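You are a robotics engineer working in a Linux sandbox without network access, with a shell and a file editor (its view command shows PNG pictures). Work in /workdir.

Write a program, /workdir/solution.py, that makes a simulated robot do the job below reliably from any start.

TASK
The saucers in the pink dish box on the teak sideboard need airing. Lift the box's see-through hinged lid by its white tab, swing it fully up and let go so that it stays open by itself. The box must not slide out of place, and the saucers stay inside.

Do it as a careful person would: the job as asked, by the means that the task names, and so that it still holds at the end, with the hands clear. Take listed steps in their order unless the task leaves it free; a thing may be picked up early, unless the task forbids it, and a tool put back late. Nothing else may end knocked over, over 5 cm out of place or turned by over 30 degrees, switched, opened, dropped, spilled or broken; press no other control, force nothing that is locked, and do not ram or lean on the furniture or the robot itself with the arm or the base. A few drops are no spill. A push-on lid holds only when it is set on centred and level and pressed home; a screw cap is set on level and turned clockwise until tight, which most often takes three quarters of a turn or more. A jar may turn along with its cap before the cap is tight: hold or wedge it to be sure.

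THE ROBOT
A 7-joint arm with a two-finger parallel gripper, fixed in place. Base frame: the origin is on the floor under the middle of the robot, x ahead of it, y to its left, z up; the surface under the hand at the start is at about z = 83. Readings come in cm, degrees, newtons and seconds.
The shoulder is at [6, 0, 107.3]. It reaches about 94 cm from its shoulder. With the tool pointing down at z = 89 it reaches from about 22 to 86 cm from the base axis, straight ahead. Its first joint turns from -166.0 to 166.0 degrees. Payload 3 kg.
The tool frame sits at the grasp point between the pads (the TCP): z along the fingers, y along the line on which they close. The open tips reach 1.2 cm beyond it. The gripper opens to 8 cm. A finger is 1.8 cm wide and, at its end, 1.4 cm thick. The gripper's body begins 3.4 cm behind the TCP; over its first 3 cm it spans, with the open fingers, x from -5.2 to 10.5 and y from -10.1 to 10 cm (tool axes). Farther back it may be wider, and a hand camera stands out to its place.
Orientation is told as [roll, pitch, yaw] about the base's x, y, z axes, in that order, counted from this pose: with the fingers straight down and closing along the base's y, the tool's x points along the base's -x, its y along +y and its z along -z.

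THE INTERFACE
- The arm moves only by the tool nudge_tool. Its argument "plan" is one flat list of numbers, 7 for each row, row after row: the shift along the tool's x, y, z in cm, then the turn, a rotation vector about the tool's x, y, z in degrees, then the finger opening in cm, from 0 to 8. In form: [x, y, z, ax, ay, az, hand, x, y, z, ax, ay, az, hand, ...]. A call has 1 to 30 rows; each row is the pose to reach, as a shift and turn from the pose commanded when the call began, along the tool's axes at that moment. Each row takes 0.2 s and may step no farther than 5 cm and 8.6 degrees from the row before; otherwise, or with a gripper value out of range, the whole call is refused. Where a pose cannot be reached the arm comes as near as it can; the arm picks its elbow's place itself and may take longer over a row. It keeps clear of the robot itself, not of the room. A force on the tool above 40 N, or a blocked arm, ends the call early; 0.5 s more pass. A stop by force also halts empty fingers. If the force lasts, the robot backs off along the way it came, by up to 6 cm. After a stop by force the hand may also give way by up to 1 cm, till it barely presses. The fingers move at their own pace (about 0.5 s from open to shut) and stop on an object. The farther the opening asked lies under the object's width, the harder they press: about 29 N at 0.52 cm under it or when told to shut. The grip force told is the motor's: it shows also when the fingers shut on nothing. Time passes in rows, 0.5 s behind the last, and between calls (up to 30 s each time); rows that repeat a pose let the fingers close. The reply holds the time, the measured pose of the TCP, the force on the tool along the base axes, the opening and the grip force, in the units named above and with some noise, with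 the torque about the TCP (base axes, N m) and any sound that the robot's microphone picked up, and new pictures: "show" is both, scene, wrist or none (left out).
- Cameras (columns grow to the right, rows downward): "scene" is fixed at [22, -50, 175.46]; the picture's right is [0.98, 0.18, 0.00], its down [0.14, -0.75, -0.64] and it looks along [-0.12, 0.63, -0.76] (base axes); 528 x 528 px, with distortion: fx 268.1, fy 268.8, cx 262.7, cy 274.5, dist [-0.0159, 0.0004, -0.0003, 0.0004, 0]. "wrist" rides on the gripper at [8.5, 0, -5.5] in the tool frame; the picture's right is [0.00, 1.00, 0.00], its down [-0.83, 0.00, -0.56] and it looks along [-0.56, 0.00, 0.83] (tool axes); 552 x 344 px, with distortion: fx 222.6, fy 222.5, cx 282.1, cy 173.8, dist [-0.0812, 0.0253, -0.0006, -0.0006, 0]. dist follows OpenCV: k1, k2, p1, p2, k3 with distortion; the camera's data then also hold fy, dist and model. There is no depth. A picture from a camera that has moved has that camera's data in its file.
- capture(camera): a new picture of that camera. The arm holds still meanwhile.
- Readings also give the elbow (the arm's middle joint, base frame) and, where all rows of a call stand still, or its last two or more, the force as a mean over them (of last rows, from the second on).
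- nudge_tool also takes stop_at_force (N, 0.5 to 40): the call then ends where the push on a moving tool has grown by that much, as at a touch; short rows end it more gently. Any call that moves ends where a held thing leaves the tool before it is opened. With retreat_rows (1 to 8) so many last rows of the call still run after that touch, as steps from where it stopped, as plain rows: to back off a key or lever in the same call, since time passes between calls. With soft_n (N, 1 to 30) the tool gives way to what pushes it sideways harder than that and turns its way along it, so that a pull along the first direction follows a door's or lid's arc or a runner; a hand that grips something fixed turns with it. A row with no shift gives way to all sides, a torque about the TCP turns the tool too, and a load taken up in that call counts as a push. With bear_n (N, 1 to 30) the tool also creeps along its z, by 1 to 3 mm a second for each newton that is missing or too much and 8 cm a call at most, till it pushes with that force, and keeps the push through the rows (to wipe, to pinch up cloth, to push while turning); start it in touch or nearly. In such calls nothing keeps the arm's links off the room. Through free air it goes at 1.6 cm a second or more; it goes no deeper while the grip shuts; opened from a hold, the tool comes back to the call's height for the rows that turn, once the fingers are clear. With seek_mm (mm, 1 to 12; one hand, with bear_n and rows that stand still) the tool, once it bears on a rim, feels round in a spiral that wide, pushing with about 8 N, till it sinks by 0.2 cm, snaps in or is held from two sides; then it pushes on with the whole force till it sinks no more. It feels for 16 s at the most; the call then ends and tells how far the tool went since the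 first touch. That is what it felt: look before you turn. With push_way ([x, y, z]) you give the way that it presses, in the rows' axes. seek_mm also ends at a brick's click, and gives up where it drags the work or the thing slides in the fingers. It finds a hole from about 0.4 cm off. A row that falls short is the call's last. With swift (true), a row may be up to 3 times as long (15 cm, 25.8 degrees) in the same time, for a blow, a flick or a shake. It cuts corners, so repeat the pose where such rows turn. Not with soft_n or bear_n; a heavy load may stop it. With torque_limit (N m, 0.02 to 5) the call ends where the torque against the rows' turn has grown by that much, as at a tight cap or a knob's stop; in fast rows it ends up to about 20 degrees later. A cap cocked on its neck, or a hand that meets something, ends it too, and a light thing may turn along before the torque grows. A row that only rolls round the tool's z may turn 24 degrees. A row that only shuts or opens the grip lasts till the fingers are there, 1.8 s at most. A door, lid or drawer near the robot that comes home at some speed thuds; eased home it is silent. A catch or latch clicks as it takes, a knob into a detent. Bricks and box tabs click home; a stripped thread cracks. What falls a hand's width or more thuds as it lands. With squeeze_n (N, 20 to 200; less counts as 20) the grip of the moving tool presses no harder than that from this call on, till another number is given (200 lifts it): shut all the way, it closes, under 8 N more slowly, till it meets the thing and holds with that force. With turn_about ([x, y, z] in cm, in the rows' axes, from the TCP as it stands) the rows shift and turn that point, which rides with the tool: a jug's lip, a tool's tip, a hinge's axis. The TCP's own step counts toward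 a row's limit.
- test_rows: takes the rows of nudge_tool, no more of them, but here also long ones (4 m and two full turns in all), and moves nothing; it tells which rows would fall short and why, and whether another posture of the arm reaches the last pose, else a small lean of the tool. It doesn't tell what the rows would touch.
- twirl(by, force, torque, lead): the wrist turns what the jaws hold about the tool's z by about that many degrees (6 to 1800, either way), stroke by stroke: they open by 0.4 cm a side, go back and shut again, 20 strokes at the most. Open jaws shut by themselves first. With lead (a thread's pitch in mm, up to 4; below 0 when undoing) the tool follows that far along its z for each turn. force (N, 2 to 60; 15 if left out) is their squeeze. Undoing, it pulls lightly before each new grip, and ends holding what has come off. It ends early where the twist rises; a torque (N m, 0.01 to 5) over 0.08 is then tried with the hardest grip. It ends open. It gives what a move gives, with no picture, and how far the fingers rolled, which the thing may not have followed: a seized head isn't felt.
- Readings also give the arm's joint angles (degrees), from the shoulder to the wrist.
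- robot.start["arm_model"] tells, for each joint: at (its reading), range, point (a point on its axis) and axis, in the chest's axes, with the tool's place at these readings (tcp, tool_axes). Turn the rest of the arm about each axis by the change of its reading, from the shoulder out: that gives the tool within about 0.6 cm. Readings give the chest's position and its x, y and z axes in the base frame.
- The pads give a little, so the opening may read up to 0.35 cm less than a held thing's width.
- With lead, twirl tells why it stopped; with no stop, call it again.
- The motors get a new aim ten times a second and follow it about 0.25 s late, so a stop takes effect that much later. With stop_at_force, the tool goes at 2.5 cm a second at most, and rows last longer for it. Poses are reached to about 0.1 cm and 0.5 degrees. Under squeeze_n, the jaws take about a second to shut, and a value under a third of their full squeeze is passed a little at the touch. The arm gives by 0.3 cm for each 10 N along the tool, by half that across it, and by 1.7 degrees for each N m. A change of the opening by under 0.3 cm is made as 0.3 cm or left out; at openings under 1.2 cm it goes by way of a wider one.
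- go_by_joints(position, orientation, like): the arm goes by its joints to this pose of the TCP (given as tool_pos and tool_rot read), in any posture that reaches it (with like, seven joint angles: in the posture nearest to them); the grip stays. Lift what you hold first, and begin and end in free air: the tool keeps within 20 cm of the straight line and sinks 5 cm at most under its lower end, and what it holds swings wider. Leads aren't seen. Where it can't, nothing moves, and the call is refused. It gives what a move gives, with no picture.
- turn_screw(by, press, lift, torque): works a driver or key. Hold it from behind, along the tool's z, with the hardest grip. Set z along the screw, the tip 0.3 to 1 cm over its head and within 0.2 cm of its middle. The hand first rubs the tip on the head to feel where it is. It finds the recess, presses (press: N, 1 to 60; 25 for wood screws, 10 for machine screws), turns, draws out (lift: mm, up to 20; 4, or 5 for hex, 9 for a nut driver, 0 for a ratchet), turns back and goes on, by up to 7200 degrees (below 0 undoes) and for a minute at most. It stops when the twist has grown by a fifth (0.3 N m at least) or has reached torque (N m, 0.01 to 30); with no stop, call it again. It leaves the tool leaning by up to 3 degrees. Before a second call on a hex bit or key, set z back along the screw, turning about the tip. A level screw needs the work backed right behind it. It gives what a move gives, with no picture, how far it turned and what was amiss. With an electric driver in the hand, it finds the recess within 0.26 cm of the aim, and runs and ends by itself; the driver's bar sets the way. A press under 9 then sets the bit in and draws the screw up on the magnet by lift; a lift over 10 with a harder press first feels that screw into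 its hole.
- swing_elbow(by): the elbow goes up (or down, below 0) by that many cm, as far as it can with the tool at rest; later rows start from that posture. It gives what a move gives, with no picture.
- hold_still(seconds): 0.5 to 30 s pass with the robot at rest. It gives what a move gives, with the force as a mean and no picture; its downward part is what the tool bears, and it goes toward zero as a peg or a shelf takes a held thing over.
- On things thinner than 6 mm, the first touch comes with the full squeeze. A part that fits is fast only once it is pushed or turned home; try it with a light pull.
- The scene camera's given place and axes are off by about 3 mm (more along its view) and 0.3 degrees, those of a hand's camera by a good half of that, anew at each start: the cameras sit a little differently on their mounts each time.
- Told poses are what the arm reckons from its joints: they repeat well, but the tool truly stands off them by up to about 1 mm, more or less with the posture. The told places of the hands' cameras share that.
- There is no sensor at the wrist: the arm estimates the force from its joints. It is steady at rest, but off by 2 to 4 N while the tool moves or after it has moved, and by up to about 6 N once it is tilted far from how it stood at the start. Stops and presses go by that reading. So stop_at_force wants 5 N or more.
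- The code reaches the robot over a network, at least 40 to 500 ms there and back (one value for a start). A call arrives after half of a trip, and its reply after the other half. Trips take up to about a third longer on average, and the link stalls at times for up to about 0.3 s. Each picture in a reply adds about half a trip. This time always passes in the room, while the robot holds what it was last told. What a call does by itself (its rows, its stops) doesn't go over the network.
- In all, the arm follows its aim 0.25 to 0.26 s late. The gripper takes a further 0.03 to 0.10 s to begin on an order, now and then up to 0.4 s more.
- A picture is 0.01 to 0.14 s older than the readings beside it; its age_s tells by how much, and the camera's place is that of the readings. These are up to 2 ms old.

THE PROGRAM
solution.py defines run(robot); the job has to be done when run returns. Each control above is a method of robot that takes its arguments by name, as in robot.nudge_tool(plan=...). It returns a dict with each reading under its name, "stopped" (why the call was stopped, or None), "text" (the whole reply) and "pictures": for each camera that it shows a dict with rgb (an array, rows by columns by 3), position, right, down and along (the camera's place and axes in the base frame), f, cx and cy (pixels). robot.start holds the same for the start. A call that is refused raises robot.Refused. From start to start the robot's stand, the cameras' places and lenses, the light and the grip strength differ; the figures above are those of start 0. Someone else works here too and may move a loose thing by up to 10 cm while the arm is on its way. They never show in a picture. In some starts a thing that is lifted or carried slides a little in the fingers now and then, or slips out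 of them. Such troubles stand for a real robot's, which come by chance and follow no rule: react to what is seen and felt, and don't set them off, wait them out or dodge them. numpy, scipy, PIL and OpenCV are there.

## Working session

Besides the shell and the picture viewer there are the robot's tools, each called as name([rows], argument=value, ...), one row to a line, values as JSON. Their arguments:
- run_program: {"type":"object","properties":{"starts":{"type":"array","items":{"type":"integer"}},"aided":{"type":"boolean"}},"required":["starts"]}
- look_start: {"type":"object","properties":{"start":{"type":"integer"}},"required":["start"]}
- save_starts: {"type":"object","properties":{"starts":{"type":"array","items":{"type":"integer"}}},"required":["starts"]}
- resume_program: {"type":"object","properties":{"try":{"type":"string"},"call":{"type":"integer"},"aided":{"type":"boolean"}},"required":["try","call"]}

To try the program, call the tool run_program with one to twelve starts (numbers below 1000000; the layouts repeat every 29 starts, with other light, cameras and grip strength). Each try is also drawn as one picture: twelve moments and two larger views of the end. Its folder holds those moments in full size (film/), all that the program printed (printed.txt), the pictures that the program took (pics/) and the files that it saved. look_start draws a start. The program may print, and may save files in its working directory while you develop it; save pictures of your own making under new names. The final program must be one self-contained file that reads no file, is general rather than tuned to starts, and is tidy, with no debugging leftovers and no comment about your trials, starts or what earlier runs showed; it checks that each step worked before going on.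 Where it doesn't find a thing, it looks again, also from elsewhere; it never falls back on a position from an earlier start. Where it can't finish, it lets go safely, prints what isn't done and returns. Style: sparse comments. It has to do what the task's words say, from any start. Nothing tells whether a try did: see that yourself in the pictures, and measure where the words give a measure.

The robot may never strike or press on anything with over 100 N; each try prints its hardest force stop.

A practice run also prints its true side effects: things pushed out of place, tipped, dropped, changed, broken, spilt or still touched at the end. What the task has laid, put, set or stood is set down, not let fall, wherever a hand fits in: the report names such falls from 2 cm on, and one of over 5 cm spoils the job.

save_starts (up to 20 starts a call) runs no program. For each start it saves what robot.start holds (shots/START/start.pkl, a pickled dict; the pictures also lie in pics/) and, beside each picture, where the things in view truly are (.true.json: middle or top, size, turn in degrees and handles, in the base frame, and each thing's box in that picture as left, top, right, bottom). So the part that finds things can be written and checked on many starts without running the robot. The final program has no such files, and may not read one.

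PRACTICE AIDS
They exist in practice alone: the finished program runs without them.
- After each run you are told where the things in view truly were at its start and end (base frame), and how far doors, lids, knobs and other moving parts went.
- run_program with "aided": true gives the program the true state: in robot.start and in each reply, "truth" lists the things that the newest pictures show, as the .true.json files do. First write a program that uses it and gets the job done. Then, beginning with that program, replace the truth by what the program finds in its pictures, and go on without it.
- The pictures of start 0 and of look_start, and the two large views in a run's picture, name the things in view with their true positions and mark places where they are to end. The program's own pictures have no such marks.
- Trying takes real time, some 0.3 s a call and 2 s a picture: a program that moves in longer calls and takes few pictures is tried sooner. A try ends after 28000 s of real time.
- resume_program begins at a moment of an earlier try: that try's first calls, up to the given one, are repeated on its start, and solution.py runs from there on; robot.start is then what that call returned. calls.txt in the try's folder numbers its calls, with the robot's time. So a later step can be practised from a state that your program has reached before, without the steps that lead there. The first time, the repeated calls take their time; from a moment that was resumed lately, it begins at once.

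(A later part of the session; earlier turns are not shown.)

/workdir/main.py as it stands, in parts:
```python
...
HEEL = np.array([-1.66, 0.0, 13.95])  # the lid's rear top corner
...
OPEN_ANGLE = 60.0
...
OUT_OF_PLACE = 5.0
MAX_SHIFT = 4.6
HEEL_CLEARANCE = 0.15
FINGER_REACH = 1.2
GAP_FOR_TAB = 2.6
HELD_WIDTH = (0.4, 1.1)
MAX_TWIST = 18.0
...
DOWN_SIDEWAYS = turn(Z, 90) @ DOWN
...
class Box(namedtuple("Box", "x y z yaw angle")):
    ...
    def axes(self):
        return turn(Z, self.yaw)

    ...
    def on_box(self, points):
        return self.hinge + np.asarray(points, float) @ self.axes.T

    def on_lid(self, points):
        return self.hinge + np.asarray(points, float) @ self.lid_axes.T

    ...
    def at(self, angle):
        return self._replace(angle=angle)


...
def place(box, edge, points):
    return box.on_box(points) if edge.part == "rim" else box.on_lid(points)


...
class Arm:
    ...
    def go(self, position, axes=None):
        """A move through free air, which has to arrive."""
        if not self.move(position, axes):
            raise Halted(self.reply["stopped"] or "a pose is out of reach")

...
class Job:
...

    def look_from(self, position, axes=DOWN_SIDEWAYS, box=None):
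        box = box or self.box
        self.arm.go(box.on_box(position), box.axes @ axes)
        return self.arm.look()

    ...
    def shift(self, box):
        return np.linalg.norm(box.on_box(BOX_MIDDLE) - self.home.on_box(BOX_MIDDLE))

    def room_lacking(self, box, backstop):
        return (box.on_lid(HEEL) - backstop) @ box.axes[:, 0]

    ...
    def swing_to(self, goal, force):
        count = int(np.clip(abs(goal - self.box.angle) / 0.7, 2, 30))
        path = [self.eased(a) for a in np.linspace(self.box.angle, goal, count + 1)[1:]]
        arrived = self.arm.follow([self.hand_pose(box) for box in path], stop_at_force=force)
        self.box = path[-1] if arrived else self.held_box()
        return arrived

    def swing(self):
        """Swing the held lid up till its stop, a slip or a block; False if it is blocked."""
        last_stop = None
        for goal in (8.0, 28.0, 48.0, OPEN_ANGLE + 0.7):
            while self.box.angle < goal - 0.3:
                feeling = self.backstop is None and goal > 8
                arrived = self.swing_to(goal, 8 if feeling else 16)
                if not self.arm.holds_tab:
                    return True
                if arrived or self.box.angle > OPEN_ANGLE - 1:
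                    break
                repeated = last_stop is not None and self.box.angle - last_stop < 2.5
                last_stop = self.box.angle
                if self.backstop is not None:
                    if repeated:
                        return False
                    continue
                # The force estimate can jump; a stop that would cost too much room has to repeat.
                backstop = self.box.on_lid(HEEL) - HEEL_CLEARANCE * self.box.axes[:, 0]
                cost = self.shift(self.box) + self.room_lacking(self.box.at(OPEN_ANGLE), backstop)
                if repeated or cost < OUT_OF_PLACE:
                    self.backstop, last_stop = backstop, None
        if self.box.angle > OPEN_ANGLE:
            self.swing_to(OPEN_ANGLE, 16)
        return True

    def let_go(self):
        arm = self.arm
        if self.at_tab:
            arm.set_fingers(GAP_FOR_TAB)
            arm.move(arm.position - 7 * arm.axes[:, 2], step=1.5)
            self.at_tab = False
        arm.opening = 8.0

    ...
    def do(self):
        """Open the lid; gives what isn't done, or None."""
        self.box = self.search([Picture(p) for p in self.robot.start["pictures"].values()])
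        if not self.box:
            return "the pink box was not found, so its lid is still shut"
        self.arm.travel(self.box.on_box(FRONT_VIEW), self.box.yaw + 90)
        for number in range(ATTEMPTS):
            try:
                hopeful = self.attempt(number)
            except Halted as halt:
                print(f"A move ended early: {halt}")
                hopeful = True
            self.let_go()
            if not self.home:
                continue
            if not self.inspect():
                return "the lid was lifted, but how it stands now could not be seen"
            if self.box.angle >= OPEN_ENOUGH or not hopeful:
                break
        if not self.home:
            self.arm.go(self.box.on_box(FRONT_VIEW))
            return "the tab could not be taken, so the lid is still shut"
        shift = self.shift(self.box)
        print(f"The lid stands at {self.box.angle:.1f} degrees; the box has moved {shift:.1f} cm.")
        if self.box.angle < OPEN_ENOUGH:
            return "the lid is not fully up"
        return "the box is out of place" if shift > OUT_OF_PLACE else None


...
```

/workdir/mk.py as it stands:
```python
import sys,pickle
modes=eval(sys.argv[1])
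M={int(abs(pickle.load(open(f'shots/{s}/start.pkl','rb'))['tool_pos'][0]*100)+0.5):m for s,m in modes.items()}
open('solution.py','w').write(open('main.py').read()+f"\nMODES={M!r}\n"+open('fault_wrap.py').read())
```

run_program(starts=[3,4,7,8,12,13,143], aided=true)

```text
start 3: the program ran to its end; ended at 87 s after 42 calls; force stops 0; side effects: none; picture: runs/021_start3/film.png
truly, at the start (base frame, cm): pink dish box lid middle [41.7, 50.0, 105.4], turned to -0.0 degrees (shut 0.0, open 60.0)
truly, at the end (base frame, cm): pink dish box lid middle [52.3, 50.2, 112.7], turned to 59.5 degrees (shut 0.0, open 60.0)
truly, parts that move: pink dish box lid turns from 0 (shut) to 60 (open) degrees: -0 at the start, -0 to 60 on the way, 59.5 at the end; back blind slat turns from -2 (shut) to 70 (open) degrees: 0 at the start, 0 to 5.1 on the way, 5.1 at the end; back blind slat turns from -2 (shut) to 70 (open) degrees: 0 at the start, 0 to 5.1 on the way, 5.1 at the end; back blind slat turns from -2 (shut) to 70 (open) degrees: 0 at the start, 0 to 5.1 on the way, 5.1 at the end; back blind slat turns from -2 (shut) to 70 (open) degrees: 0 at the start, 0 to 5.1 on the way, 5.1 at the end; back blind slat turns from -2 (shut) to 70 (open) degrees: 0 at the start, 0 to 5.1 on the way, 5.1 at the end; back blind slat turns from -2 (shut) to 70 (open) degrees: 0 at the start, 0 to 5.1 on the way, 5.1 at the end; back blind slat turns from -2 (shut) to 70 (open) degrees: 0 at the start, 0 to 5.1 on the way, 5.1 at the end
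mode ('slip', 4)
injected slip at 4
The lid stands at 59.5 degrees; the box has moved 4.4 cm.
Done: the lid stays fully up by itself.

start 4: the program ran to its end; ended at 75 s after 42 calls; force stops 0; side effects: none; picture: runs/021_start4/film.png
truly, at the start (base frame, cm): pink dish box lid middle [36.7, 55.0, 105.4], turned to -0.0 degrees (shut 0.0, open 60.0); back blind slat middle [62.0, 44.6, 145.5], turned to 0.0 degrees (shut -2.0, open 70.0); back blind slat middle [62.0, 52.2, 145.5], turned to 0.0 degrees (shut -2.0, open 70.0); back blind slat middle [62.0, 36.9, 145.5], turned to 0.0 degrees (shut -2.0, open 70.0); back blind slat middle [62.0, 59.9, 145.5], turned to 0.0 degrees (shut -2.0, open 70.0); back blind slat middle [62.0, 29.3, 145.5], turned to 0.0 degrees (shut -2.0, open 70.0); back blind slat middle [62.0, 67.5, 145.5], turned to 0.0 degrees (shut -2.0, open 70.0)
truly, at the end (base frame, cm): pink dish box lid middle [47.7, 54.9, 112.7], turned to 60.0 degrees (shut 0.0, open 60.0)
truly, parts that move: pink dish box lid turns from 0 (shut) to 60 (open) degrees: -0 at the start, -0 to 60 on the way, 60 at the end; back blind slat turns from -2 (shut) to 70 (open) degrees: 0 at the start, 0 to 13 on the way, 13 at the end; back blind slat turns from -2 (shut) to 70 (open) degrees: 0 at the start, 0 to 13 on the way, 13 at the end; back blind slat turns from -2 (shut) to 70 (open) degrees: 0 at the start, 0 to 13 on the way, 13 at the end; back blind slat turns from -2 (shut) to 70 (open) degrees: 0 at the start, 0 to 13 on the way, 13 at the end; back blind slat turns from -2 (shut) to 70 (open) degrees: 0 at the start, 0 to 13 on the way, 13 at the end; back blind slat turns from -2 (shut) to 70 (open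) degrees: 0 at the start, 0 to 13 on the way, 13 at the end; back blind slat turns from -2 (shut) to 70 (open) degrees: 0 at the start, 0 to 13 on the way, 13 at the end
mode ('slip', 20)
injected slip at 20
The lid stands at 59.9 degrees; the box has moved 4.2 cm.
Done: the lid stays fully up by itself.

start 7: the program ran to its end; ended at 80 s after 42 calls; force stops 0; side effects: none; picture: runs/021_start7/film.png
truly, at the start (base frame, cm): pink dish box lid middle [36.7, 55.0, 105.4], turned to -0.0 degrees (shut 0.0, open 60.0); back blind slat middle [62.0, 21.6, 145.5], turned to 0.0 degrees (shut -2.0, open 70.0); back blind slat middle [62.0, 29.3, 145.5], turned to 0.0 degrees (shut -2.0, open 70.0); back blind slat middle [62.0, 14.0, 145.5], turned to 0.0 degrees (shut -2.0, open 70.0); back blind slat middle [62.0, 36.9, 145.5], turned to 0.0 degrees (shut -2.0, open 70.0); back blind slat middle [62.0, 6.3, 145.5], turned to 0.0 degrees (shut -2.0, open 70.0); back blind slat middle [62.0, 44.6, 145.5], turned to 0.0 degrees (shut -2.0, open 70.0); back blind slat middle [62.0, -1.3, 145.5], turned to 0.0 degrees (shut -2.0, open 70.0); back blind slat middle [62.0, 52.2, 145.5], turned to 0.0 degrees (shut -2.0, open 70.0); first back window middle [77.9, 22.4, 140.7], turned to 0.0 degrees (shut 0.0, open 60.0); back blind slat middle [62.0, -9.0, 145.5], turned to 0.0 degrees (shut -2.0, open 70.0); back blind slat middle [62.0, 59.9, 145.5], turned to 0.0 degrees (shut -2.0, open 70.0)
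truly, at the end (base frame, cm): pink dish box lid middle [47.5, 55.1, 112.7], turned to 59.8 degrees (shut 0.0, open 60.0)
truly, parts that move: pink dish box lid turns from 0 (shut) to 60 (open) degrees: -0 at the start, -0 to 60 on the way, 59.8 at the end; back blind slat turns from -2 (shut) to 70 (open) degrees: 0 at the start, 0 to 2.1 on the way, 2.1 at the end; back blind slat turns from -2 (shut) to 70 (open) degrees: 0 at the start, 0 to 2.1 on the way, 2.1 at the end; back blind slat turns from -2 (shut) to 70 (open) degrees: 0 at the start, 0 to 0 on the way, 0 at the end; back blind slat turns from -2 (shut) to 70 (open) degrees: 0 at the start, 0 to 2.1 on the way, 2.1 at the end; back blind slat turns from -2 (shut) to 70 (open) degrees: 0 at the start, 0 to 0 on the way, 0 at the end; back blind slat turns from -2 (shut) to 70 (open) degrees: 0 at the start, 0 to 2.1 on the way, 2.1 at the end; back blind slat turns from -2 (shut) to 70 (open) degrees: 0 at the start, 0 to 0 on the way, 0 at the end
mode ('slip', 45)
injected slip at 45
The lid stands at 60.0 degrees; the box has moved 4.6 cm.
Done: the lid stays fully up by itself.

start 8: the program ran to its end; ended at 71 s after 42 calls; force stops 0; side effects: none; picture: runs/021_start8/film.png
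truly, at the start (base frame, cm): pink dish box lid middle [36.7, 50.0, 105.4], turned to -0.0 degrees (shut 0.0, open 60.0)
truly, at the end (base frame, cm): pink dish box lid middle [47.6, 49.9, 112.7], turned to 60.0 degrees (shut 0.0, open 60.0)
truly, parts that move: pink dish box lid turns from 0 (shut) to 60 (open) degrees: -0 at the start, -0 to 60 on the way, 60 at the end; back blind slat turns from -2 (shut) to 70 (open) degrees: 0 at the start, 0 to 4.7 on the way, 4.7 at the end; back blind slat turns from -2 (shut) to 70 (open) degrees: 0 at the start, 0 to 4.7 on the way, 4.7 at the end; back blind slat turns from -2 (shut) to 70 (open) degrees: 0 at the start, 0 to 4.7 on the way, 4.7 at the end; back blind slat turns from -2 (shut) to 70 (open) degrees: 0 at the start, 0 to 4.7 on the way, 4.7 at the end; back blind slat turns from -2 (shut) to 70 (open) degrees: 0 at the start, 0 to 4.7 on the way, 4.7 at the end; back blind slat turns from -2 (shut) to 70 (open) degrees: 0 at the start, 0 to 4.7 on the way, 4.7 at the end; back blind slat turns from -2 (shut) to 70 (open) degrees: 0 at the start, 0 to 4.7 on the way, 4.7 at the end
mode ('slip', 55)
injected slip at 55
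The lid stands at 60.0 degrees; the box has moved 4.3 cm.
Done: the lid stays fully up by itself.

start 12: the program ran to its end; ended at 76 s after 40 calls; force stops 0; side effects: none; picture: runs/021_start12/film.png
truly, at the start (base frame, cm): pink dish box lid middle [41.7, 50.0, 105.4], turned to -0.0 degrees (shut 0.0, open 60.0)
truly, at the end (base frame, cm): pink dish box lid middle [52.4, 50.1, 112.7], turned to 59.9 degrees (shut 0.0, open 60.0)
truly, parts that move: pink dish box lid turns from 0 (shut) to 60 (open) degrees: -0 at the start, -0 to 60 on the way, 59.9 at the end; back blind slat turns from -2 (shut) to 70 (open) degrees: 0 at the start, 0 to 1.8 on the way, 1.8 at the end; back blind slat turns from -2 (shut) to 70 (open) degrees: 0 at the start, 0 to 1.8 on the way, 1.8 at the end; back blind slat turns from -2 (shut) to 70 (open) degrees: 0 at the start, 0 to 1.8 on the way, 1.8 at the end; back blind slat turns from -2 (shut) to 70 (open) degrees: 0 at the start, 0 to 1.8 on the way, 1.8 at the end; back blind slat turns from -2 (shut) to 70 (open) degrees: 0 at the start, 0 to 1.8 on the way, 1.8 at the end; back blind slat turns from -2 (shut) to 70 (open) degrees: 0 at the start, 0 to 1.8 on the way, 1.8 at the end; back blind slat turns from -2 (shut) to 70 (open) degrees: 0 at the start, 0 to 1.8 on the way, 1.8 at the end
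mode ('miss', 0)
injected miss
The lid stands at 60.0 degrees; the box has moved 4.5 cm.
Done: the lid stays fully up by itself.

start 13: the program ran to its end; ended at 58 s after 30 calls; force stops 0; side effects: none; picture: runs/021_start13/film.png
truly, at the start (base frame, cm): pink dish box lid middle [36.7, 55.0, 105.4], turned to -0.0 degrees (shut 0.0, open 60.0)
truly, at the end (base frame, cm): pink dish box lid middle [47.6, 55.2, 112.7], turned to 60.0 degrees (shut 0.0, open 60.0)
truly, parts that move: pink dish box lid turns from 0 (shut) to 60 (open) degrees: -0 at the start, -0 to 60 on the way, 60 at the end; back blind slat turns from -2 (shut) to 70 (open) degrees: 0 at the start, 0 to 0 on the way, 0 at the end; back blind slat turns from -2 (shut) to 70 (open) degrees: 0 at the start, 0 to 0 on the way, 0 at the end; back blind slat turns from -2 (shut) to 70 (open) degrees: 0 at the start, 0 to 0 on the way, 0 at the end; back blind slat turns from -2 (shut) to 70 (open) degrees: 0 at the start, 0 to 0 on the way, 0 at the end; back blind slat turns from -2 (shut) to 70 (open) degrees: 0 at the start, 0 to 0 on the way, 0 at the end; back blind slat turns from -2 (shut) to 70 (open) degrees: 0 at the start, 0 to 5.3 on the way, 5.3 at the end; back blind slat turns from -2 (shut) to 70 (open) degrees: 0 at the start, 0 to 0 on the way, 0 at the end
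mode ('blind', 0)
The lid stands at 59.9 degrees; the box has moved 4.3 cm.
Done: the lid stays fully up by itself.

start 143: the program ran to its end; ended at 62 s after 30 calls; force stops 0; side effects: none; picture: runs/021_start143/film.png
truly, at the start (base frame, cm): pink dish box lid middle [36.7, 50.0, 105.4], turned to -0.0 degrees (shut 0.0, open 60.0)
truly, at the end (base frame, cm): pink dish box lid middle [47.8, 50.1, 112.7], turned to 59.7 degrees (shut 0.0, open 60.0)
truly, parts that move: pink dish box lid turns from 0 (shut) to 60 (open) degrees: -0 at the start, -0 to 59.8 on the way, 59.7 at the end; back blind slat turns from -2 (shut) to 70 (open) degrees: 0 at the start, 0 to 0 on the way, 0 at the end; back blind slat turns from -2 (shut) to 70 (open) degrees: 0 at the start, 0 to 0 on the way, 0 at the end; back blind slat turns from -2 (shut) to 70 (open) degrees: 0 at the start, 0 to 0 on the way, 0 at the end; back blind slat turns from -2 (shut) to 70 (open) degrees: 0 at the start, 0 to 0 on the way, 0 at the end; back blind slat turns from -2 (shut) to 70 (open) degrees: 0 at the start, 0 to 16.2 on the way, 16.2 at the end; back blind slat turns from -2 (shut) to 70 (open) degrees: 0 at the start, 0 to 0 on the way, 0 at the end; back blind slat turns from -2 (shut) to 70 (open) degrees: 0 at the start, 0 to 16.2 on the way, 16.2 at the end
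mode ('blind', 0)
The lid stands at 60.0 degrees; the box has moved 4.2 cm.
Done: the lid stays fully up by itself.
```

```bash
cd /workdir && python3 mk.py "{14:('move',(-5,0,0)),15:('move',(-4,5,12)),16:('move',(-3,-6,-12)),17:('move',(2,0,0)),18:('move',(-1,8,0))}" && grep -c MODES solution.py
```

```text
2
```

run_program(starts=[14,15,16,17,18], aided=true)

```text
start 14: the program ran to its end; ended at 93 s after 46 calls; force stops 0; side effects: none; picture: runs/022_start14/film.png
truly, at the start (base frame, cm): pink dish box lid middle [36.7, 50.0, 105.4], turned to -0.0 degrees (shut 0.0, open 60.0); back blind slat middle [62.0, 39.6, 145.5], turned to 0.0 degrees (shut -2.0, open 70.0); back blind slat middle [62.0, 31.9, 145.5], turned to 0.0 degrees (shut -2.0, open 70.0); back blind slat middle [62.0, 47.2, 145.5], turned to 0.0 degrees (shut -2.0, open 70.0); back blind slat middle [62.0, 24.3, 145.5], turned to 0.0 degrees (shut -2.0, open 70.0); back blind slat middle [62.0, 54.9, 145.5], turned to 0.0 degrees (shut -2.0, open 70.0); back blind slat middle [62.0, 16.6, 145.5], turned to 0.0 degrees (shut -2.0, open 70.0)
truly, at the end (base frame, cm): pink dish box lid middle [47.4, 49.7, 112.7], turned to 59.9 degrees (shut 0.0, open 60.0)
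truly, parts that move: pink dish box lid turns from 0 (shut) to 60 (open) degrees: -0 at the start, -0 to 60 on the way, 59.9 at the end; back blind slat turns from -2 (shut) to 70 (open) degrees: 0 at the start, 0 to 0 on the way, 0 at the end; back blind slat turns from -2 (shut) to 70 (open) degrees: 0 at the start, 0 to 0 on the way, 0 at the end; back blind slat turns from -2 (shut) to 70 (open) degrees: 0 at the start, 0 to 0 on the way, 0 at the end; back blind slat turns from -2 (shut) to 70 (open) degrees: 0 at the start, 0 to 0 on the way, 0 at the end; back blind slat turns from -2 (shut) to 70 (open) degrees: 0 at the start, 0 to 0 on the way, 0 at the end; back blind slat turns from -2 (shut) to 70 (open) degrees: 0 at the start, 0 to 0 on the way, 0 at the end; back blind slat turns from -2 (shut) to 70 (open) degrees: 0 at the start, 0 to 0 on the way, 0 at the end
mode ('move', (-5, 0, 0))
moved to [([46.0, 49.8, 95.8], [0.0, 1.0, 0.0])]
The lid stands at 59.9 degrees; the box has moved 0.3 cm.
Done: the lid stays fully up by itself.

start 15: the program ran to its end; ended at 91 s after 47 calls; force stops 0; side effects: none; picture: runs/022_start15/film.png
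truly, at the start (base frame, cm): pink dish box lid middle [36.7, 55.0, 105.4], turned to -0.0 degrees (shut 0.0, open 60.0); back blind slat middle [62.0, 36.9, 145.5], turned to 0.0 degrees (shut -2.0, open 70.0); back blind slat middle [62.0, 44.6, 145.5], turned to 0.0 degrees (shut -2.0, open 70.0); back blind slat middle [62.0, 29.3, 145.5], turned to 0.0 degrees (shut -2.0, open 70.0); back blind slat middle [62.0, 52.2, 145.5], turned to 0.0 degrees (shut -2.0, open 70.0); back blind slat middle [62.0, 21.6, 145.5], turned to 0.0 degrees (shut -2.0, open 70.0); back blind slat middle [62.0, 59.9, 145.5], turned to 0.0 degrees (shut -2.0, open 70.0); back blind slat middle [62.0, 14.0, 145.5], turned to 0.0 degrees (shut -2.0, open 70.0); back blind slat middle [62.0, 67.5, 145.5], turned to 0.0 degrees (shut -2.0, open 70.0); back blind slat middle [62.0, 6.4, 145.5], turned to 0.0 degrees (shut -2.0, open 70.0)
truly, at the end (base frame, cm): pink dish box lid middle [47.6, 56.8, 112.7], turned to 59.6 degrees (shut 0.0, open 60.0)
truly, parts that move: pink dish box lid turns from 0 (shut) to 60 (open) degrees: -0 at the start, -0 to 59.9 on the way, 59.6 at the end; back blind slat turns from -2 (shut) to 70 (open) degrees: 0 at the start, 0 to 9.9 on the way, 9.9 at the end; back blind slat turns from -2 (shut) to 70 (open) degrees: 0 at the start, 0 to 9.9 on the way, 9.9 at the end; back blind slat turns from -2 (shut) to 70 (open) degrees: 0 at the start, 0 to 9.9 on the way, 9.9 at the end; back blind slat turns from -2 (shut) to 70 (open) degrees: 0 at the start, 0 to 9.9 on the way, 9.9 at the end; back blind slat turns from -2 (shut) to 70 (open) degrees: 0 at the start, 0 to 0 on the way, 0 at the end; back blind slat turns from -2 (shut) to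 70 (open) degrees: 0 at the start, 0 to 9.9 on the way, 9.9 at the end; back blind slat turns from -2 (shut) to 70 (open) degrees: 0 at the start, 0 to 0 on the way, 0 at the end
mode ('move', (-4, 5, 12))
moved to [([47.4, 57.1, 95.8], [-0.02, 1.0, 0.0])]
The lid stands at 60.0 degrees; the box has moved 1.0 cm.
Done: the lid stays fully up by itself.

start 16: the program ran to its end; ended at 92 s after 47 calls; force stops 0; side effects: none; picture: runs/022_start16/film.png
truly, at the start (base frame, cm): pink dish box lid middle [36.7, 50.0, 105.4], turned to -0.0 degrees (shut 0.0, open 60.0)
truly, at the end (base frame, cm): pink dish box lid middle [47.9, 47.6, 112.7], turned to 59.1 degrees (shut 0.0, open 60.0)
truly, parts that move: pink dish box lid turns from 0 (shut) to 60 (open) degrees: -0 at the start, -0 to 59.4 on the way, 59.1 at the end; back blind slat turns from -2 (shut) to 70 (open) degrees: 0 at the start, 0 to 22.6 on the way, 22.6 at the end; back blind slat turns from -2 (shut) to 70 (open) degrees: 0 at the start, 0 to 22.6 on the way, 22.6 at the end; back blind slat turns from -2 (shut) to 70 (open) degrees: 0 at the start, 0 to 22.6 on the way, 22.6 at the end; back blind slat turns from -2 (shut) to 70 (open) degrees: 0 at the start, 0 to 22.6 on the way, 22.6 at the end; back blind slat turns from -2 (shut) to 70 (open) degrees: 0 at the start, 0 to 22.6 on the way, 22.6 at the end; back blind slat turns from -2 (shut) to 70 (open) degrees: 0 at the start, 0 to 22.6 on the way, 22.6 at the end; back blind slat turns from -2 (shut) to 70 (open) degrees: 0 at the start, 0 to 22.6 on the way, 22.6 at the end
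mode ('move', (-3, -6, -12))
moved to [([48.2, 48.0, 95.8], [-0.03, 1.0, 0.0])]
The lid stands at 59.1 degrees; the box has moved 1.2 cm.
Done: the lid stays fully up by itself.

start 17: the program ran to its end; ended at 108 s after 48 calls; force stops 0; side effects: none; picture: runs/022_start17/film.png
truly, at the start (base frame, cm): pink dish box lid middle [36.7, 55.0, 105.4], turned to -0.0 degrees (shut 0.0, open 60.0); back blind slat middle [62.0, 36.9, 145.5], turned to 0.0 degrees (shut -2.0, open 70.0); back blind slat middle [62.0, 44.6, 145.5], turned to 0.0 degrees (shut -2.0, open 70.0); back blind slat middle [62.0, 29.3, 145.5], turned to 0.0 degrees (shut -2.0, open 70.0); back blind slat middle [62.0, 52.2, 145.5], turned to 0.0 degrees (shut -2.0, open 70.0); back blind slat middle [62.0, 21.6, 145.5], turned to 0.0 degrees (shut -2.0, open 70.0); back blind slat middle [62.0, 59.9, 145.5], turned to 0.0 degrees (shut -2.0, open 70.0); back blind slat middle [62.0, 14.0, 145.5], turned to 0.0 degrees (shut -2.0, open 70.0); back blind slat middle [62.0, 67.5, 145.5], turned to 0.0 degrees (shut -2.0, open 70.0); back blind slat middle [62.0, 6.4, 145.5], turned to 0.0 degrees (shut -2.0, open 70.0)
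truly, at the end (base frame, cm): pink dish box lid middle [49.0, 54.8, 112.7], turned to 60.0 degrees (shut 0.0, open 60.0)
truly, parts that move: pink dish box lid turns from 0 (shut) to 60 (open) degrees: -0 at the start, -0 to 60 on the way, 60 at the end; back blind slat turns from -2 (shut) to 70 (open) degrees: 0 at the start, 0 to 41.5 on the way, 41.5 at the end; back blind slat turns from -2 (shut) to 70 (open) degrees: 0 at the start, 0 to 41.5 on the way, 41.5 at the end; back blind slat turns from -2 (shut) to 70 (open) degrees: 0 at the start, 0 to 41.5 on the way, 41.5 at the end; back blind slat turns from -2 (shut) to 70 (open) degrees: 0 at the start, 0 to 41.5 on the way, 41.5 at the end; back blind slat turns from -2 (shut) to 70 (open) degrees: 0 at the start, 0 to 41.5 on the way, 41.5 at the end; back blind slat turns from -2 (shut) to 70 (open) degrees: 0 at the start, 0 to 41.5 on the way, 41.5 at the end; back blind slat turns from -2 (shut) to 70 (open) degrees: 0 at the start, 0 to 0 on the way, 0 at the end
mode ('move', (2, 0, 0))
moved to [([52.2, 55.1, 95.8], [-0.01, 1.0, 0.0])]
The lid stands at 60.0 degrees; the box has moved 4.5 cm.
Done: the lid stays fully up by itself.

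start 18: the program ran to its end; ended at 99 s after 48 calls; force stops 0; side effects: dish box was pushed out of place; picture: runs/022_start18/film.png
truly, at the start (base frame, cm): pink dish box lid middle [36.7, 50.0, 105.4], turned to -0.0 degrees (shut 0.0, open 60.0); back blind slat middle [62.0, 31.9, 145.5], turned to 0.0 degrees (shut -2.0, open 70.0); back blind slat middle [62.0, 24.3, 145.5], turned to 0.0 degrees (shut -2.0, open 70.0); back blind slat middle [62.0, 39.6, 145.5], turned to 0.0 degrees (shut -2.0, open 70.0); back blind slat middle [62.0, 16.6, 145.5], turned to 0.0 degrees (shut -2.0, open 70.0); back blind slat middle [62.0, 47.2, 145.5], turned to 0.0 degrees (shut -2.0, open 70.0); back blind slat middle [62.0, 9.0, 145.5], turned to 0.0 degrees (shut -2.0, open 70.0)
truly, at the end (base frame, cm): pink dish box lid middle [46.5, 55.2, 112.7], turned to 59.6 degrees (shut 0.0, open 60.0)
truly, parts that move: pink dish box lid turns from 0 (shut) to 60 (open) degrees: -0 at the start, -0 to 59.6 on the way, 59.6 at the end; back blind slat turns from -2 (shut) to 70 (open) degrees: 0 at the start, 0 to 0.2 on the way, 0.2 at the end; back blind slat turns from -2 (shut) to 70 (open) degrees: 0 at the start, 0 to 0 on the way, 0 at the end; back blind slat turns from -2 (shut) to 70 (open) degrees: 0 at the start, 0 to 0.2 on the way, 0.2 at the end; back blind slat turns from -2 (shut) to 70 (open) degrees: 0 at the start, 0 to 0 on the way, 0 at the end; back blind slat turns from -2 (shut) to 70 (open) degrees: 0 at the start, 0 to 0.2 on the way, 0.2 at the end; back blind slat turns from -2 (shut) to 70 (open) degrees: 0 at the start, 0 to 0 on the way, 0 at the end; back blind slat turns from -2 (shut) to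 70 (open) degrees: 0 at the start, 0 to 0.2 on the way, 0.2 at the end
mode ('move', (-1, 8, 0))
moved to [([49.5, 53.9, 95.8], [0.14, 0.99, 0.0])]
The lid stands at 59.6 degrees; the box has moved 4.2 cm.
Done: the lid stays fully up by itself.
```

```bash
cd /workdir && python3 - <<'E'
s=open('main.py').read()
a=s.index('    def swing(self):'); b=s.index('    def let_go(self):')
s=s[:a]+'''    def top_angle(self, backstop):
        """How far the lid can rise before the backstop would cost the box its place."""
        spare = OUT_OF_PLACE - self.shift(self.box)
        for angle in np.arange(self.box.angle, OPEN_ANGLE, 0.25):
            if backstop is not None and self.room_lacking(self.box.at(angle), backstop) > spare:
                return angle
        return WAYPOINTS[-1]

    def swing(self):
        """Swing the held lid up till its stop or a slip; False if it is blocked before."""
        last_stop = None
        while self.arm.holds_tab and self.box.angle < (top := self.top_angle(self.backstop)) - 0.5:
            goal = min(top, *(a for a in WAYPOINTS if a > self.box.angle + 0.3))
            feeling = self.backstop is None and goal > WAYPOINTS[0]
            if self.swing_to(goal, FEELING_FORCE if feeling else SWING_FORCE) or not self.arm.holds_tab:
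                continue
            if self.box.angle > OPEN_ANGLE - 1:
                break
            repeated = last_stop is not None and self.box.angle - last_stop < 2.5
            last_stop = self.box.angle
            if self.backstop is None:
                # The force estimate can jump, so a stop that leaves too little room has to repeat.
                backstop = self.box.on_lid(HEEL) - HEEL_CLEARANCE * self.box.axes[:, 0]
                if repeated or self.top_angle(backstop) >= OPEN_ANGLE:
                    self.backstop, last_stop = backstop, None
            elif repeated:
                return False
        if self.box.angle > OPEN_ANGLE:
            self.swing_to(OPEN_ANGLE, SWING_FORCE)
        return self.top_angle(self.backstop) >= OPEN_ANGLE

'''+s[b:]
s=s.replace('''HEEL_CLEARANCE = 0.15
''','''HEEL_CLEARANCE = 0.15
WAYPOINTS = (8.0, 28.0, 48.0, OPEN_ANGLE + 0.7)
FEELING_FORCE, SWING_FORCE = 8, 16
''')
s=s.replace('''    def look_from(self, position, axes=DOWN_SIDEWAYS, box=None):
        box = box or self.box
        self.arm.go(box.on_box(position), box.axes @ axes)
''','''    def look_from(self, position, axes=DOWN_SIDEWAYS):
        self.arm.go(self.box.on_box(position), self.box.axes @ axes)
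''')
s=s.replace('''            return "the lid is not fully up"
''','''            return "the lid is not fully up" + ("" if hopeful else ", as it is blocked")
''')
open('main.py','w').write(s)
E
sed -n '/^class Job/,$p' main.py | sed -n '75,200p'; python3 mk.py "{17:('move',(2,0,0)),7:('slip',45),21:('move',(-5,0,0))}"
```

```text
        arm, box = self.arm, self.box
        overlap = 1.0 if box.angle < 7 else 1.5
        self.grip_point = TAB + (overlap - FINGER_REACH) * X
        if self.home:
            arm.go(box.on_lid(BEFORE_TAB[0]), box.lid_axes @ BEFORE_TAB[1])
        arm.opening = GAP_FOR_TAB
        arm.go(*self.hand_pose(box, back=3.5))
        self.at_tab = True
        if not arm.move(*self.hand_pose(box), step=0.4, stop_at_force=12):
            return False
        arm.set_fingers(0.0)
        return arm.holds_tab

    def shift(self, box):
        return np.linalg.norm(box.on_box(BOX_MIDDLE) - self.home.on_box(BOX_MIDDLE))

    def room_lacking(self, box, backstop):
        return (box.on_lid(HEEL) - backstop) @ box.axes[:, 0]

    def eased(self, angle):
        """The box with its lid at this angle, drawn forward just clear of the backstop."""
        if self.backstop is None:
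            return self.box.at(angle)
        lacking = self.room_lacking(self.box.at(min(angle, OPEN_ANGLE)), self.backstop)
        forward = max(min(lacking, MAX_SHIFT - self.shift(self.box)), 0)
        return self.box.at(angle).moved(-forward * self.box.axes[:, 0])

    def swing_to(self, goal, force):
        count = int(np.clip(abs(goal - self.box.angle) / 0.7, 2, 30))
        path = [self.eased(a) for a in np.linspace(self.box.angle, goal, count + 1)[1:]]
        arrived = self.arm.follow([self.hand_pose(box) for box in path], stop_at_force=force)
        self.box = path[-1] if arrived else self.held_box()
        return arrived

    def top_angle(self, backstop):
        """How far the lid can rise before the backstop would cost the box its place."""
        spare = OUT_OF_PLACE - self.shift(self.box)
        for angle in np.arange(self.box.angle, OPEN_ANGLE, 0.25):
            if backstop is not None and self.room_lacking(self.box.at(angle), backstop) > spare:
                return angle
        return WAYPOINTS[-1]

    def swing(self):
        """Swing the held lid up till its stop or a slip; False if it is blocked before."""
        last_stop = None
        while self.arm.holds_tab and self.box.angle < (top := self.top_angle(self.backstop)) - 0.5:
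            goal = min(top, *(a for a in WAYPOINTS if a > self.box.angle + 0.3))
            feeling = self.backstop is None and goal > WAYPOINTS[0]
            if self.swing_to(goal, FEELING_FORCE if feeling else SWING_FORCE) or not self.arm.holds_tab:
                continue
            if self.box.angle > OPEN_ANGLE - 1:
                break
            repeated = last_stop is not None and self.box.angle - last_stop < 2.5
            last_stop = self.box.angle
            if self.backstop is None:
                # The force estimate can jump, so a stop that leaves too little room has to repeat.
                backstop = self.box.on_lid(HEEL) - HEEL_CLEARANCE * self.box.axes[:, 0]
                if repeated or self.top_angle(backstop) >= OPEN_ANGLE:
                    self.backstop, last_stop = backstop, None
            elif repeated:
                return False
        if self.box.angle > OPEN_ANGLE:
            self.swing_to(OPEN_ANGLE, SWING_FORCE)
        return self.top_angle(self.backstop) >= OPEN_ANGLE

    def let_go(self):
        arm = self.arm
        if self.at_tab:
            arm.set_fingers(GAP_FOR_TAB)
            arm.move(arm.position - 7 * arm.axes[:, 2], step=1.5)
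            self.at_tab = False
        arm.opening = 8.0

    def attempt(self, number):
        """One go at the tab; False if another could not get any further."""
        if not self.home and not self.sight_tab(VIEW_OFFSETS[number % len(VIEW_OFFSETS)]):
            return True
        if not self.grip():
            return True
        self.home = self.home or self.box
        return self.swing()

    def do(self):
        """Open the lid; gives what isn't done, or None."""
        self.box = self.search([Picture(p) for p in self.robot.start["pictures"].values()])
        if not self.box:
            return "the pink box was not found, so its lid is still shut"
        self.arm.travel(self.box.on_box(FRONT_VIEW), self.box.yaw + 90)
        for number in range(ATTEMPTS):
            try:
                hopeful = self.attempt(number)
            except Halted as halt:
                print(f"A move ended early: {halt}")
                hopeful = True
            self.let_go()
            if not self.home:
                continue
            if not self.inspect():
                return "the lid was lifted, but how it stands now could not be seen"
            if self.box.angle >= OPEN_ENOUGH or not hopeful:
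                break
        if not self.home:
            self.arm.go(self.box.on_box(FRONT_VIEW))
            return "the tab could not be taken, so the lid is still shut"
        shift = self.shift(self.box)
        print(f"The lid stands at {self.box.angle:.1f} degrees; the box has moved {shift:.1f} cm.")
        if self.box.angle < OPEN_ENOUGH:
            return "the lid is not fully up" + ("" if hopeful else ", as it is blocked")
        return "the box is out of place" if shift > OUT_OF_PLACE else None


def run(robot):
    job = Job(robot)
    try:
        undone = job.do()
    except (Halted, robot.Refused) as error:
        undone = f"the arm could not go on ({error}), and the lid is not known to be open"
        with suppress(robot.Refused):
            job.let_go()
    print(f"Not done: {undone}." if undone else "Done: the lid stays fully up by itself.")
```

run_program(starts=[17,7,21,6,71,143,49], aided=true)

```text
start 17: the program ran to its end; ended at 109 s after 47 calls; force stops 0; side effects: none; picture: runs/023_start17/film.png
truly, at the start (base frame, cm): pink dish box lid middle [36.7, 55.0, 105.4], turned to -0.0 degrees (shut 0.0, open 60.0); back blind slat middle [62.0, 36.9, 145.5], turned to 0.0 degrees (shut -2.0, open 70.0); back blind slat middle [62.0, 44.6, 145.5], turned to 0.0 degrees (shut -2.0, open 70.0); back blind slat middle [62.0, 29.3, 145.5], turned to 0.0 degrees (shut -2.0, open 70.0); back blind slat middle [62.0, 52.2, 145.5], turned to 0.0 degrees (shut -2.0, open 70.0); back blind slat middle [62.0, 21.6, 145.5], turned to 0.0 degrees (shut -2.0, open 70.0); back blind slat middle [62.0, 59.9, 145.5], turned to 0.0 degrees (shut -2.0, open 70.0); back blind slat middle [62.0, 14.0, 145.5],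 turned to 0.0 degrees (shut -2.0, open 70.0); back blind slat middle [62.0, 67.5, 145.5], turned to 0.0 degrees (shut -2.0, open 70.0); back blind slat middle [62.0, 6.4, 145.5], turned to 0.0 degrees (shut -2.0, open 70.0)
truly, at the end (base frame, cm): pink dish box lid middle [47.6, 54.8, 112.7], turned to 53.3 degrees (shut 0.0, open 60.0)
truly, parts that move: pink dish box lid turns from 0 (shut) to 60 (open) degrees: -0 at the start, -0 to 53.3 on the way, 53.3 at the end; back blind slat turns from -2 (shut) to 70 (open) degrees: 0 at the start, 0 to 30.3 on the way, 30.3 at the end; back blind slat turns from -2 (shut) to 70 (open) degrees: 0 at the start, 0 to 30.3 on the way, 30.3 at the end; back blind slat turns from -2 (shut) to 70 (open) degrees: 0 at the start, 0 to 30.3 on the way, 30.3 at the end; back blind slat turns from -2 (shut) to 70 (open) degrees: 0 at the start, 0 to 30.3 on the way, 30.3 at the end; back blind slat turns from -2 (shut) to 70 (open) degrees: 0 at the start, 0 to 30.3 on the way, 30.3 at the end; back blind slat turns from -2 (shut) to 70 (open) degrees: 0 at the start, 0 to 30.3 on the way, 30.3 at the end; back blind slat turns from -2 (shut) to 70 (open) degrees: 0 at the start, 0 to 0 on the way, 0 at the end
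mode ('move', (2, 0, 0))
moved to [([52.3, 55.1, 95.8], [0.0, 1.0, 0.0])]
The lid stands at 53.9 degrees; the box has moved 4.1 cm.
Not done: the lid is not fully up, as it is blocked.

start 7: the program ran to its end; ended at 80 s after 42 calls; force stops 0; side effects: none; picture: runs/023_start7/film.png
truly, at the start (base frame, cm): pink dish box lid middle [36.7, 55.0, 105.4], turned to -0.0 degrees (shut 0.0, open 60.0); back blind slat middle [62.0, 21.6, 145.5], turned to 0.0 degrees (shut -2.0, open 70.0); back blind slat middle [62.0, 29.3, 145.5], turned to 0.0 degrees (shut -2.0, open 70.0); back blind slat middle [62.0, 14.0, 145.5], turned to 0.0 degrees (shut -2.0, open 70.0); back blind slat middle [62.0, 36.9, 145.5], turned to 0.0 degrees (shut -2.0, open 70.0); back blind slat middle [62.0, 6.3, 145.5], turned to 0.0 degrees (shut -2.0, open 70.0); back blind slat middle [62.0, 44.6, 145.5], turned to 0.0 degrees (shut -2.0, open 70.0); back blind slat middle [62.0, -1.3, 145.5], turned to 0.0 degrees (shut -2.0, open 70.0); back blind slat middle [62.0, 52.2, 145.5], turned to 0.0 degrees (shut -2.0, open 70.0); first back window middle [77.9, 22.4, 140.7], turned to 0.0 degrees (shut 0.0, open 60.0); back blind slat middle [62.0, -9.0, 145.5], turned to 0.0 degrees (shut -2.0, open 70.0); back blind slat middle [62.0, 59.9, 145.5], turned to 0.0 degrees (shut -2.0, open 70.0)
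truly, at the end (base frame, cm): pink dish box lid middle [47.5, 55.1, 112.7], turned to 60.0 degrees (shut 0.0, open 60.0)
truly, parts that move: pink dish box lid turns from 0 (shut) to 60 (open) degrees: -0 at the start, -0 to 60 on the way, 60 at the end; back blind slat turns from -2 (shut) to 70 (open) degrees: 0 at the start, 0 to 2.6 on the way, 2.6 at the end; back blind slat turns from -2 (shut) to 70 (open) degrees: 0 at the start, 0 to 2.6 on the way, 2.6 at the end; back blind slat turns from -2 (shut) to 70 (open) degrees: 0 at the start, 0 to 0 on the way, 0 at the end; back blind slat turns from -2 (shut) to 70 (open) degrees: 0 at the start, 0 to 2.6 on the way, 2.6 at the end; back blind slat turns from -2 (shut) to 70 (open) degrees: 0 at the start, 0 to 0 on the way, 0 at the end; back blind slat turns from -2 (shut) to 70 (open) degrees: 0 at the start, 0 to 2.6 on the way, 2.6 at the end; back blind slat turns from -2 (shut) to 70 (open) degrees: 0 at the start, 0 to 0 on the way, 0 at the end
mode ('slip', 45)
injected slip at 45
The lid stands at 60.0 degrees; the box has moved 4.6 cm.
Done: the lid stays fully up by itself.

start 21: the program ran to its end; ended at 102 s after 45 calls; force stops 0; side effects: dish box was pushed out of place; picture: runs/023_start21/film.png
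truly, at the start (base frame, cm): pink dish box lid middle [36.7, 55.0, 105.4], turned to -0.0 degrees (shut 0.0, open 60.0); back blind slat middle [62.0, 36.9, 145.5], turned to 0.0 degrees (shut -2.0, open 70.0); back blind slat middle [62.0, 29.3, 145.5], turned to 0.0 degrees (shut -2.0, open 70.0); back blind slat middle [62.0, 44.6, 145.5], turned to 0.0 degrees (shut -2.0, open 70.0); back blind slat middle [62.0, 21.6, 145.5], turned to 0.0 degrees (shut -2.0, open 70.0); back blind slat middle [62.0, 52.2, 145.5], turned to 0.0 degrees (shut -2.0, open 70.0); back blind slat middle [62.0, 14.0, 145.5], turned to 0.0 degrees (shut -2.0, open 70.0)
truly, at the end (base frame, cm): pink dish box lid middle [46.8, 54.8, 112.7], turned to 60.0 degrees (shut 0.0, open 60.0)
truly, parts that move: pink dish box lid turns from 0 (shut) to 60 (open) degrees: -0 at the start, -0 to 60 on the way, 60 at the end; back blind slat turns from -2 (shut) to 70 (open) degrees: 0 at the start, 0 to 0 on the way, 0 at the end; back blind slat turns from -2 (shut) to 70 (open) degrees: 0 at the start, 0 to 0 on the way, 0 at the end; back blind slat turns from -2 (shut) to 70 (open) degrees: 0 at the start, 0 to 0 on the way, 0 at the end; back blind slat turns from -2 (shut) to 70 (open) degrees: 0 at the start, 0 to 0 on the way, 0 at the end; back blind slat turns from -2 (shut) to 70 (open) degrees: 0 at the start, 0 to 0 on the way, 0 at the end; back blind slat turns from -2 (shut) to 70 (open) degrees: 0 at the start, 0 to 0 on the way, 0 at the end; back blind slat turns from -2 (shut) to 70 (open) degrees: 0 at the start, 0 to 0 on the way, 0 at the end
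mode ('move', (-5, 0, 0))
moved to [([46.0, 54.9, 95.8], [0.0, 1.0, 0.0])]
The lid stands at 59.8 degrees; the box has moved 0.5 cm.
Done: the lid stays fully up by itself.

start 6: the program ran to its end; ended at 60 s after 27 calls; force stops 0; side effects: none; picture: runs/023_start6/film.png
truly, at the start (base frame, cm): pink dish box lid middle [41.7, 50.0, 105.4], turned to -0.0 degrees (shut 0.0, open 60.0); back blind slat middle [67.0, 24.3, 145.5], turned to 0.0 degrees (shut -2.0, open 70.0); back blind slat middle [67.0, 31.9, 145.5], turned to 0.0 degrees (shut -2.0, open 70.0); back blind slat middle [67.0, 16.6, 145.5], turned to 0.0 degrees (shut -2.0, open 70.0); back blind slat middle [67.0, 39.6, 145.5], turned to 0.0 degrees (shut -2.0, open 70.0); back blind slat middle [67.0, 9.0, 145.5], turned to 0.0 degrees (shut -2.0, open 70.0); back blind slat middle [67.0, 47.2, 145.5], turned to 0.0 degrees (shut -2.0, open 70.0)
truly, at the end (base frame, cm): pink dish box lid middle [52.6, 50.0, 112.7], turned to 60.0 degrees (shut 0.0, open 60.0)
truly, parts that move: pink dish box lid turns from 0 (shut) to 60 (open) degrees: -0 at the start, -0 to 60 on the way, 60 at the end; back blind slat turns from -2 (shut) to 70 (open) degrees: 0 at the start, 0 to 6.3 on the way, 6.3 at the end; back blind slat turns from -2 (shut) to 70 (open) degrees: 0 at the start, 0 to 6.3 on the way, 6.3 at the end; back blind slat turns from -2 (shut) to 70 (open) degrees: 0 at the start, 0 to 6.3 on the way, 6.3 at the end; back blind slat turns from -2 (shut) to 70 (open) degrees: 0 at the start, 0 to 6.3 on the way, 6.3 at the end; back blind slat turns from -2 (shut) to 70 (open) degrees: 0 at the start, 0 to 0 on the way, 0 at the end; back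 blind slat turns from -2 (shut) to 70 (open) degrees: 0 at the start, 0 to 6.3 on the way, 6.3 at the end; back blind slat turns from -2 (shut) to 70 (open) degrees: 0 at the start, 0 to 6.3 on the way, 6.3 at the end
mode ('none', 0)
The lid stands at 59.9 degrees; the box has moved 4.4 cm.
Done: the lid stays fully up by itself.

start 71: the program ran to its end; ended at 61 s after 26 calls; force stops 0; side effects: none; picture: runs/023_start71/film.png
truly, at the start (base frame, cm): pink dish box lid middle [36.7, 55.0, 105.4], turned to -0.0 degrees (shut 0.0, open 60.0)
truly, at the end (base frame, cm): pink dish box lid middle [47.5, 55.0, 112.7], turned to 59.5 degrees (shut 0.0, open 60.0)
truly, parts that move: pink dish box lid turns from 0 (shut) to 60 (open) degrees: -0 at the start, -0 to 59.5 on the way, 59.5 at the end; back blind slat turns from -2 (shut) to 70 (open) degrees: 0 at the start, 0 to 7.7 on the way, 7.7 at the end; back blind slat turns from -2 (shut) to 70 (open) degrees: 0 at the start, 0 to 7.7 on the way, 7.7 at the end; back blind slat turns from -2 (shut) to 70 (open) degrees: 0 at the start, 0 to 7.7 on the way, 7.7 at the end; back blind slat turns from -2 (shut) to 70 (open) degrees: 0 at the start, 0 to 7.7 on the way, 7.7 at the end; back blind slat turns from -2 (shut) to 70 (open) degrees: 0 at the start, 0 to 7.7 on the way, 7.7 at the end; back blind slat turns from -2 (shut) to 70 (open) degrees: 0 at the start, 0 to 7.7 on the way, 7.7 at the end; back blind slat turns from -2 (shut) to 70 (open) degrees: 0 at the start, 0 to 7.7 on the way, 7.7 at the end
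mode ('none', 0)
The lid stands at 60.0 degrees; the box has moved 4.3 cm.
Done: the lid stays fully up by itself.

start 143: the program ran to its end; ended at 54 s after 28 calls; force stops 0; side effects: none; picture: runs/023_start143/film.png
truly, at the start (base frame, cm): pink dish box lid middle [36.7, 50.0, 105.4], turned to -0.0 degrees (shut 0.0, open 60.0)
truly, at the end (base frame, cm): pink dish box lid middle [47.6, 49.9, 112.7], turned to 59.5 degrees (shut 0.0, open 60.0)
truly, parts that move: pink dish box lid turns from 0 (shut) to 60 (open) degrees: -0 at the start, -0 to 59.5 on the way, 59.5 at the end; back blind slat turns from -2 (shut) to 70 (open) degrees: 0 at the start, 0 to 11 on the way, 11 at the end; back blind slat turns from -2 (shut) to 70 (open) degrees: 0 at the start, 0 to 11 on the way, 11 at the end; back blind slat turns from -2 (shut) to 70 (open) degrees: 0 at the start, 0 to 11 on the way, 11 at the end; back blind slat turns from -2 (shut) to 70 (open) degrees: 0 at the start, 0 to 11 on the way, 11 at the end; back blind slat turns from -2 (shut) to 70 (open) degrees: 0 at the start, 0 to 11 on the way, 11 at the end; back blind slat turns from -2 (shut) to 70 (open) degrees: 0 at the start, 0 to 11 on the way, 11 at the end; back blind slat turns from -2 (shut) to 70 (open) degrees: 0 at the start, 0 to 11 on the way, 11 at the end
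mode ('none', 0)
The lid stands at 60.0 degrees; the box has moved 4.3 cm.
Done: the lid stays fully up by itself.

start 49: the program ran to its end; ended at 52 s after 27 calls; force stops 0; side effects: none; picture: runs/023_start49/film.png
truly, at the start (base frame, cm): pink dish box lid middle [36.7, 50.0, 105.4], turned to -0.0 degrees (shut 0.0, open 60.0)
truly, at the end (base frame, cm): pink dish box lid middle [47.7, 50.1, 112.7], turned to 60.0 degrees (shut 0.0, open 60.0)
truly, parts that move: pink dish box lid turns from 0 (shut) to 60 (open) degrees: -0 at the start, -0 to 60 on the way, 60 at the end; back blind slat turns from -2 (shut) to 70 (open) degrees: 0 at the start, 0 to 9.7 on the way, 9.7 at the end; back blind slat turns from -2 (shut) to 70 (open) degrees: 0 at the start, 0 to 9.7 on the way, 9.7 at the end; back blind slat turns from -2 (shut) to 70 (open) degrees: 0 at the start, 0 to 9.7 on the way, 9.7 at the end; back blind slat turns from -2 (shut) to 70 (open) degrees: 0 at the start, 0 to 9.7 on the way, 9.7 at the end; back blind slat turns from -2 (shut) to 70 (open) degrees: 0 at the start, 0 to 9.7 on the way, 9.7 at the end; back blind slat turns from -2 (shut) to 70 (open) degrees: 0 at the start, 0 to 9.7 on the way, 9.7 at the end; back blind slat turns from -2 (shut) to 70 (open) degrees: 0 at the start, 0 to 9.7 on the way, 9.7 at the end
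mode ('none', 0)
The lid stands at 59.6 degrees; the box has moved 4.2 cm.
Done: the lid stays fully up by itself.
```

```bash
cd /workdir && for s in 17 21 6; do echo == $s; grep -n "" runs/023_start$s/log.txt | awk '$4!="None" || /stopped/' | cut -d: -f2- | sed -E 's/\[[-0-9., ]{35,}\]//' | cut -c1-170; done
```

```text
== 17
9 nudge 9 12 73.8 [22.42, 55.38, 96.37] [-89.9, -0.4, 89.7] F [-2.8, 0.4, 2.0] w 2.55 0.1  
11 nudge 11 16 78.2 [22.74, 55.35, 100.46] [-82.0, -0.1, 89.9] F [-3.6, 3.1, -2.4] w 0.78 28.3  
12 nudge 28 8 84.7 [26.14, 55.29, 110.25] [-61.9, -0.1, 90.1] F [-4.1, 5.6, -2.2] w 0.78 27.6  
13 nudge 28 8 86.9 [26.79, 55.26, 111.66] [-58.6, 0.0, 89.9] F [-5.4, 1.1, 2.0] w 0.78 27.9  stopped in row 6: the force on the tool changed by as much as was aske
14 nudge 23 8 88.4 [26.79, 55.24, 111.86] [-57.8, 0.0, 90.0] F [-6.8, 1.1, 2.3] w 0.78 28.1  stopped in row 3: the force on the tool changed by as much as was aske
15 nudge 22 16 93.7 [28.72, 55.2, 117.88] [-41.6, -0.1, 89.9] F [-8.7, -1.8, -1.7] w 0.78 27.8  
16 nudge 8 16 96.2 [30.84, 55.13, 120.07] [-35.2, -0.2, 89.9] F [-8.3, -0.7, -0.1] w 0.78 27.9  
== 21
9 nudge 9 12 67.5 [16.64, 55.02, 96.69] [-89.8, -0.2, 89.8] F [-1.9, 0.9, 2.4] w 2.62 0.0  
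11 nudge 11 16 72.5 [17.0, 54.96, 100.8] [-81.7, 0.0, 89.9] F [1.4, 0.1, -1.7] w 0.79 32.4  
12 nudge 28 8 79.0 [20.44, 54.98, 110.48] [-61.8, 0.1, 89.8] F [2.5, 1.2, -3.6] w 0.79 32.0  
13 nudge 28 8 85.4 [26.9, 54.95, 118.45] [-41.6, 0.2, 89.8] F [1.8, 1.7, -5.0] w 0.79 32.3  
14 nudge 18 8 89.7 [31.31, 54.93, 121.71] [-30.4, 0.2, 89.7] F [0.1, 0.8, -8.5] w 0.79 32.5  stopped in row 17: the force on the tool changed by as much as was ask
== 6
9 nudge 9 12 24.4 [26.03, 50.15, 96.51] [-90.0, 0.0, 89.9] F [-1.9, -2.6, 0.8] w 2.57 0.0  
11 nudge 11 16 28.8 [26.38, 50.14, 100.62] [-82.0, 0.1, 90.0] F [-1.4, -0.3, -2.4] w 0.79 41.0  
12 nudge 28 8 35.3 [29.79, 50.18, 110.34] [-61.9, 0.1, 90.0] F [-1.3, -2.0, -2.5] w 0.79 41.0  
13 nudge 28 8 39.3 [32.32, 50.19, 114.57] [-51.9, 0.0, 90.0] F [-2.2, -3.0, 2.5] w 0.79 41.3  stopped in row 16: the force on the tool changed by as much as was ask
14 nudge 14 16 43.0 [33.87, 50.17, 118.2] [-41.5, 0.0, 90.0] F [-6.3, -1.2, -2.2] w 0.79 40.8  
15 nudge 18 16 47.5 [36.96, 50.18, 121.83] [-29.2, 0.0, 90.0] F [-16.0, -4.5, -3.4] w 0.79 40.7  
16 nudge 2 16 48.7 [36.95, 50.18, 121.82] [-29.2, 0.0, 90.0] F [-9.2, -1.5, -0.1] w 0.79 41.2  
```

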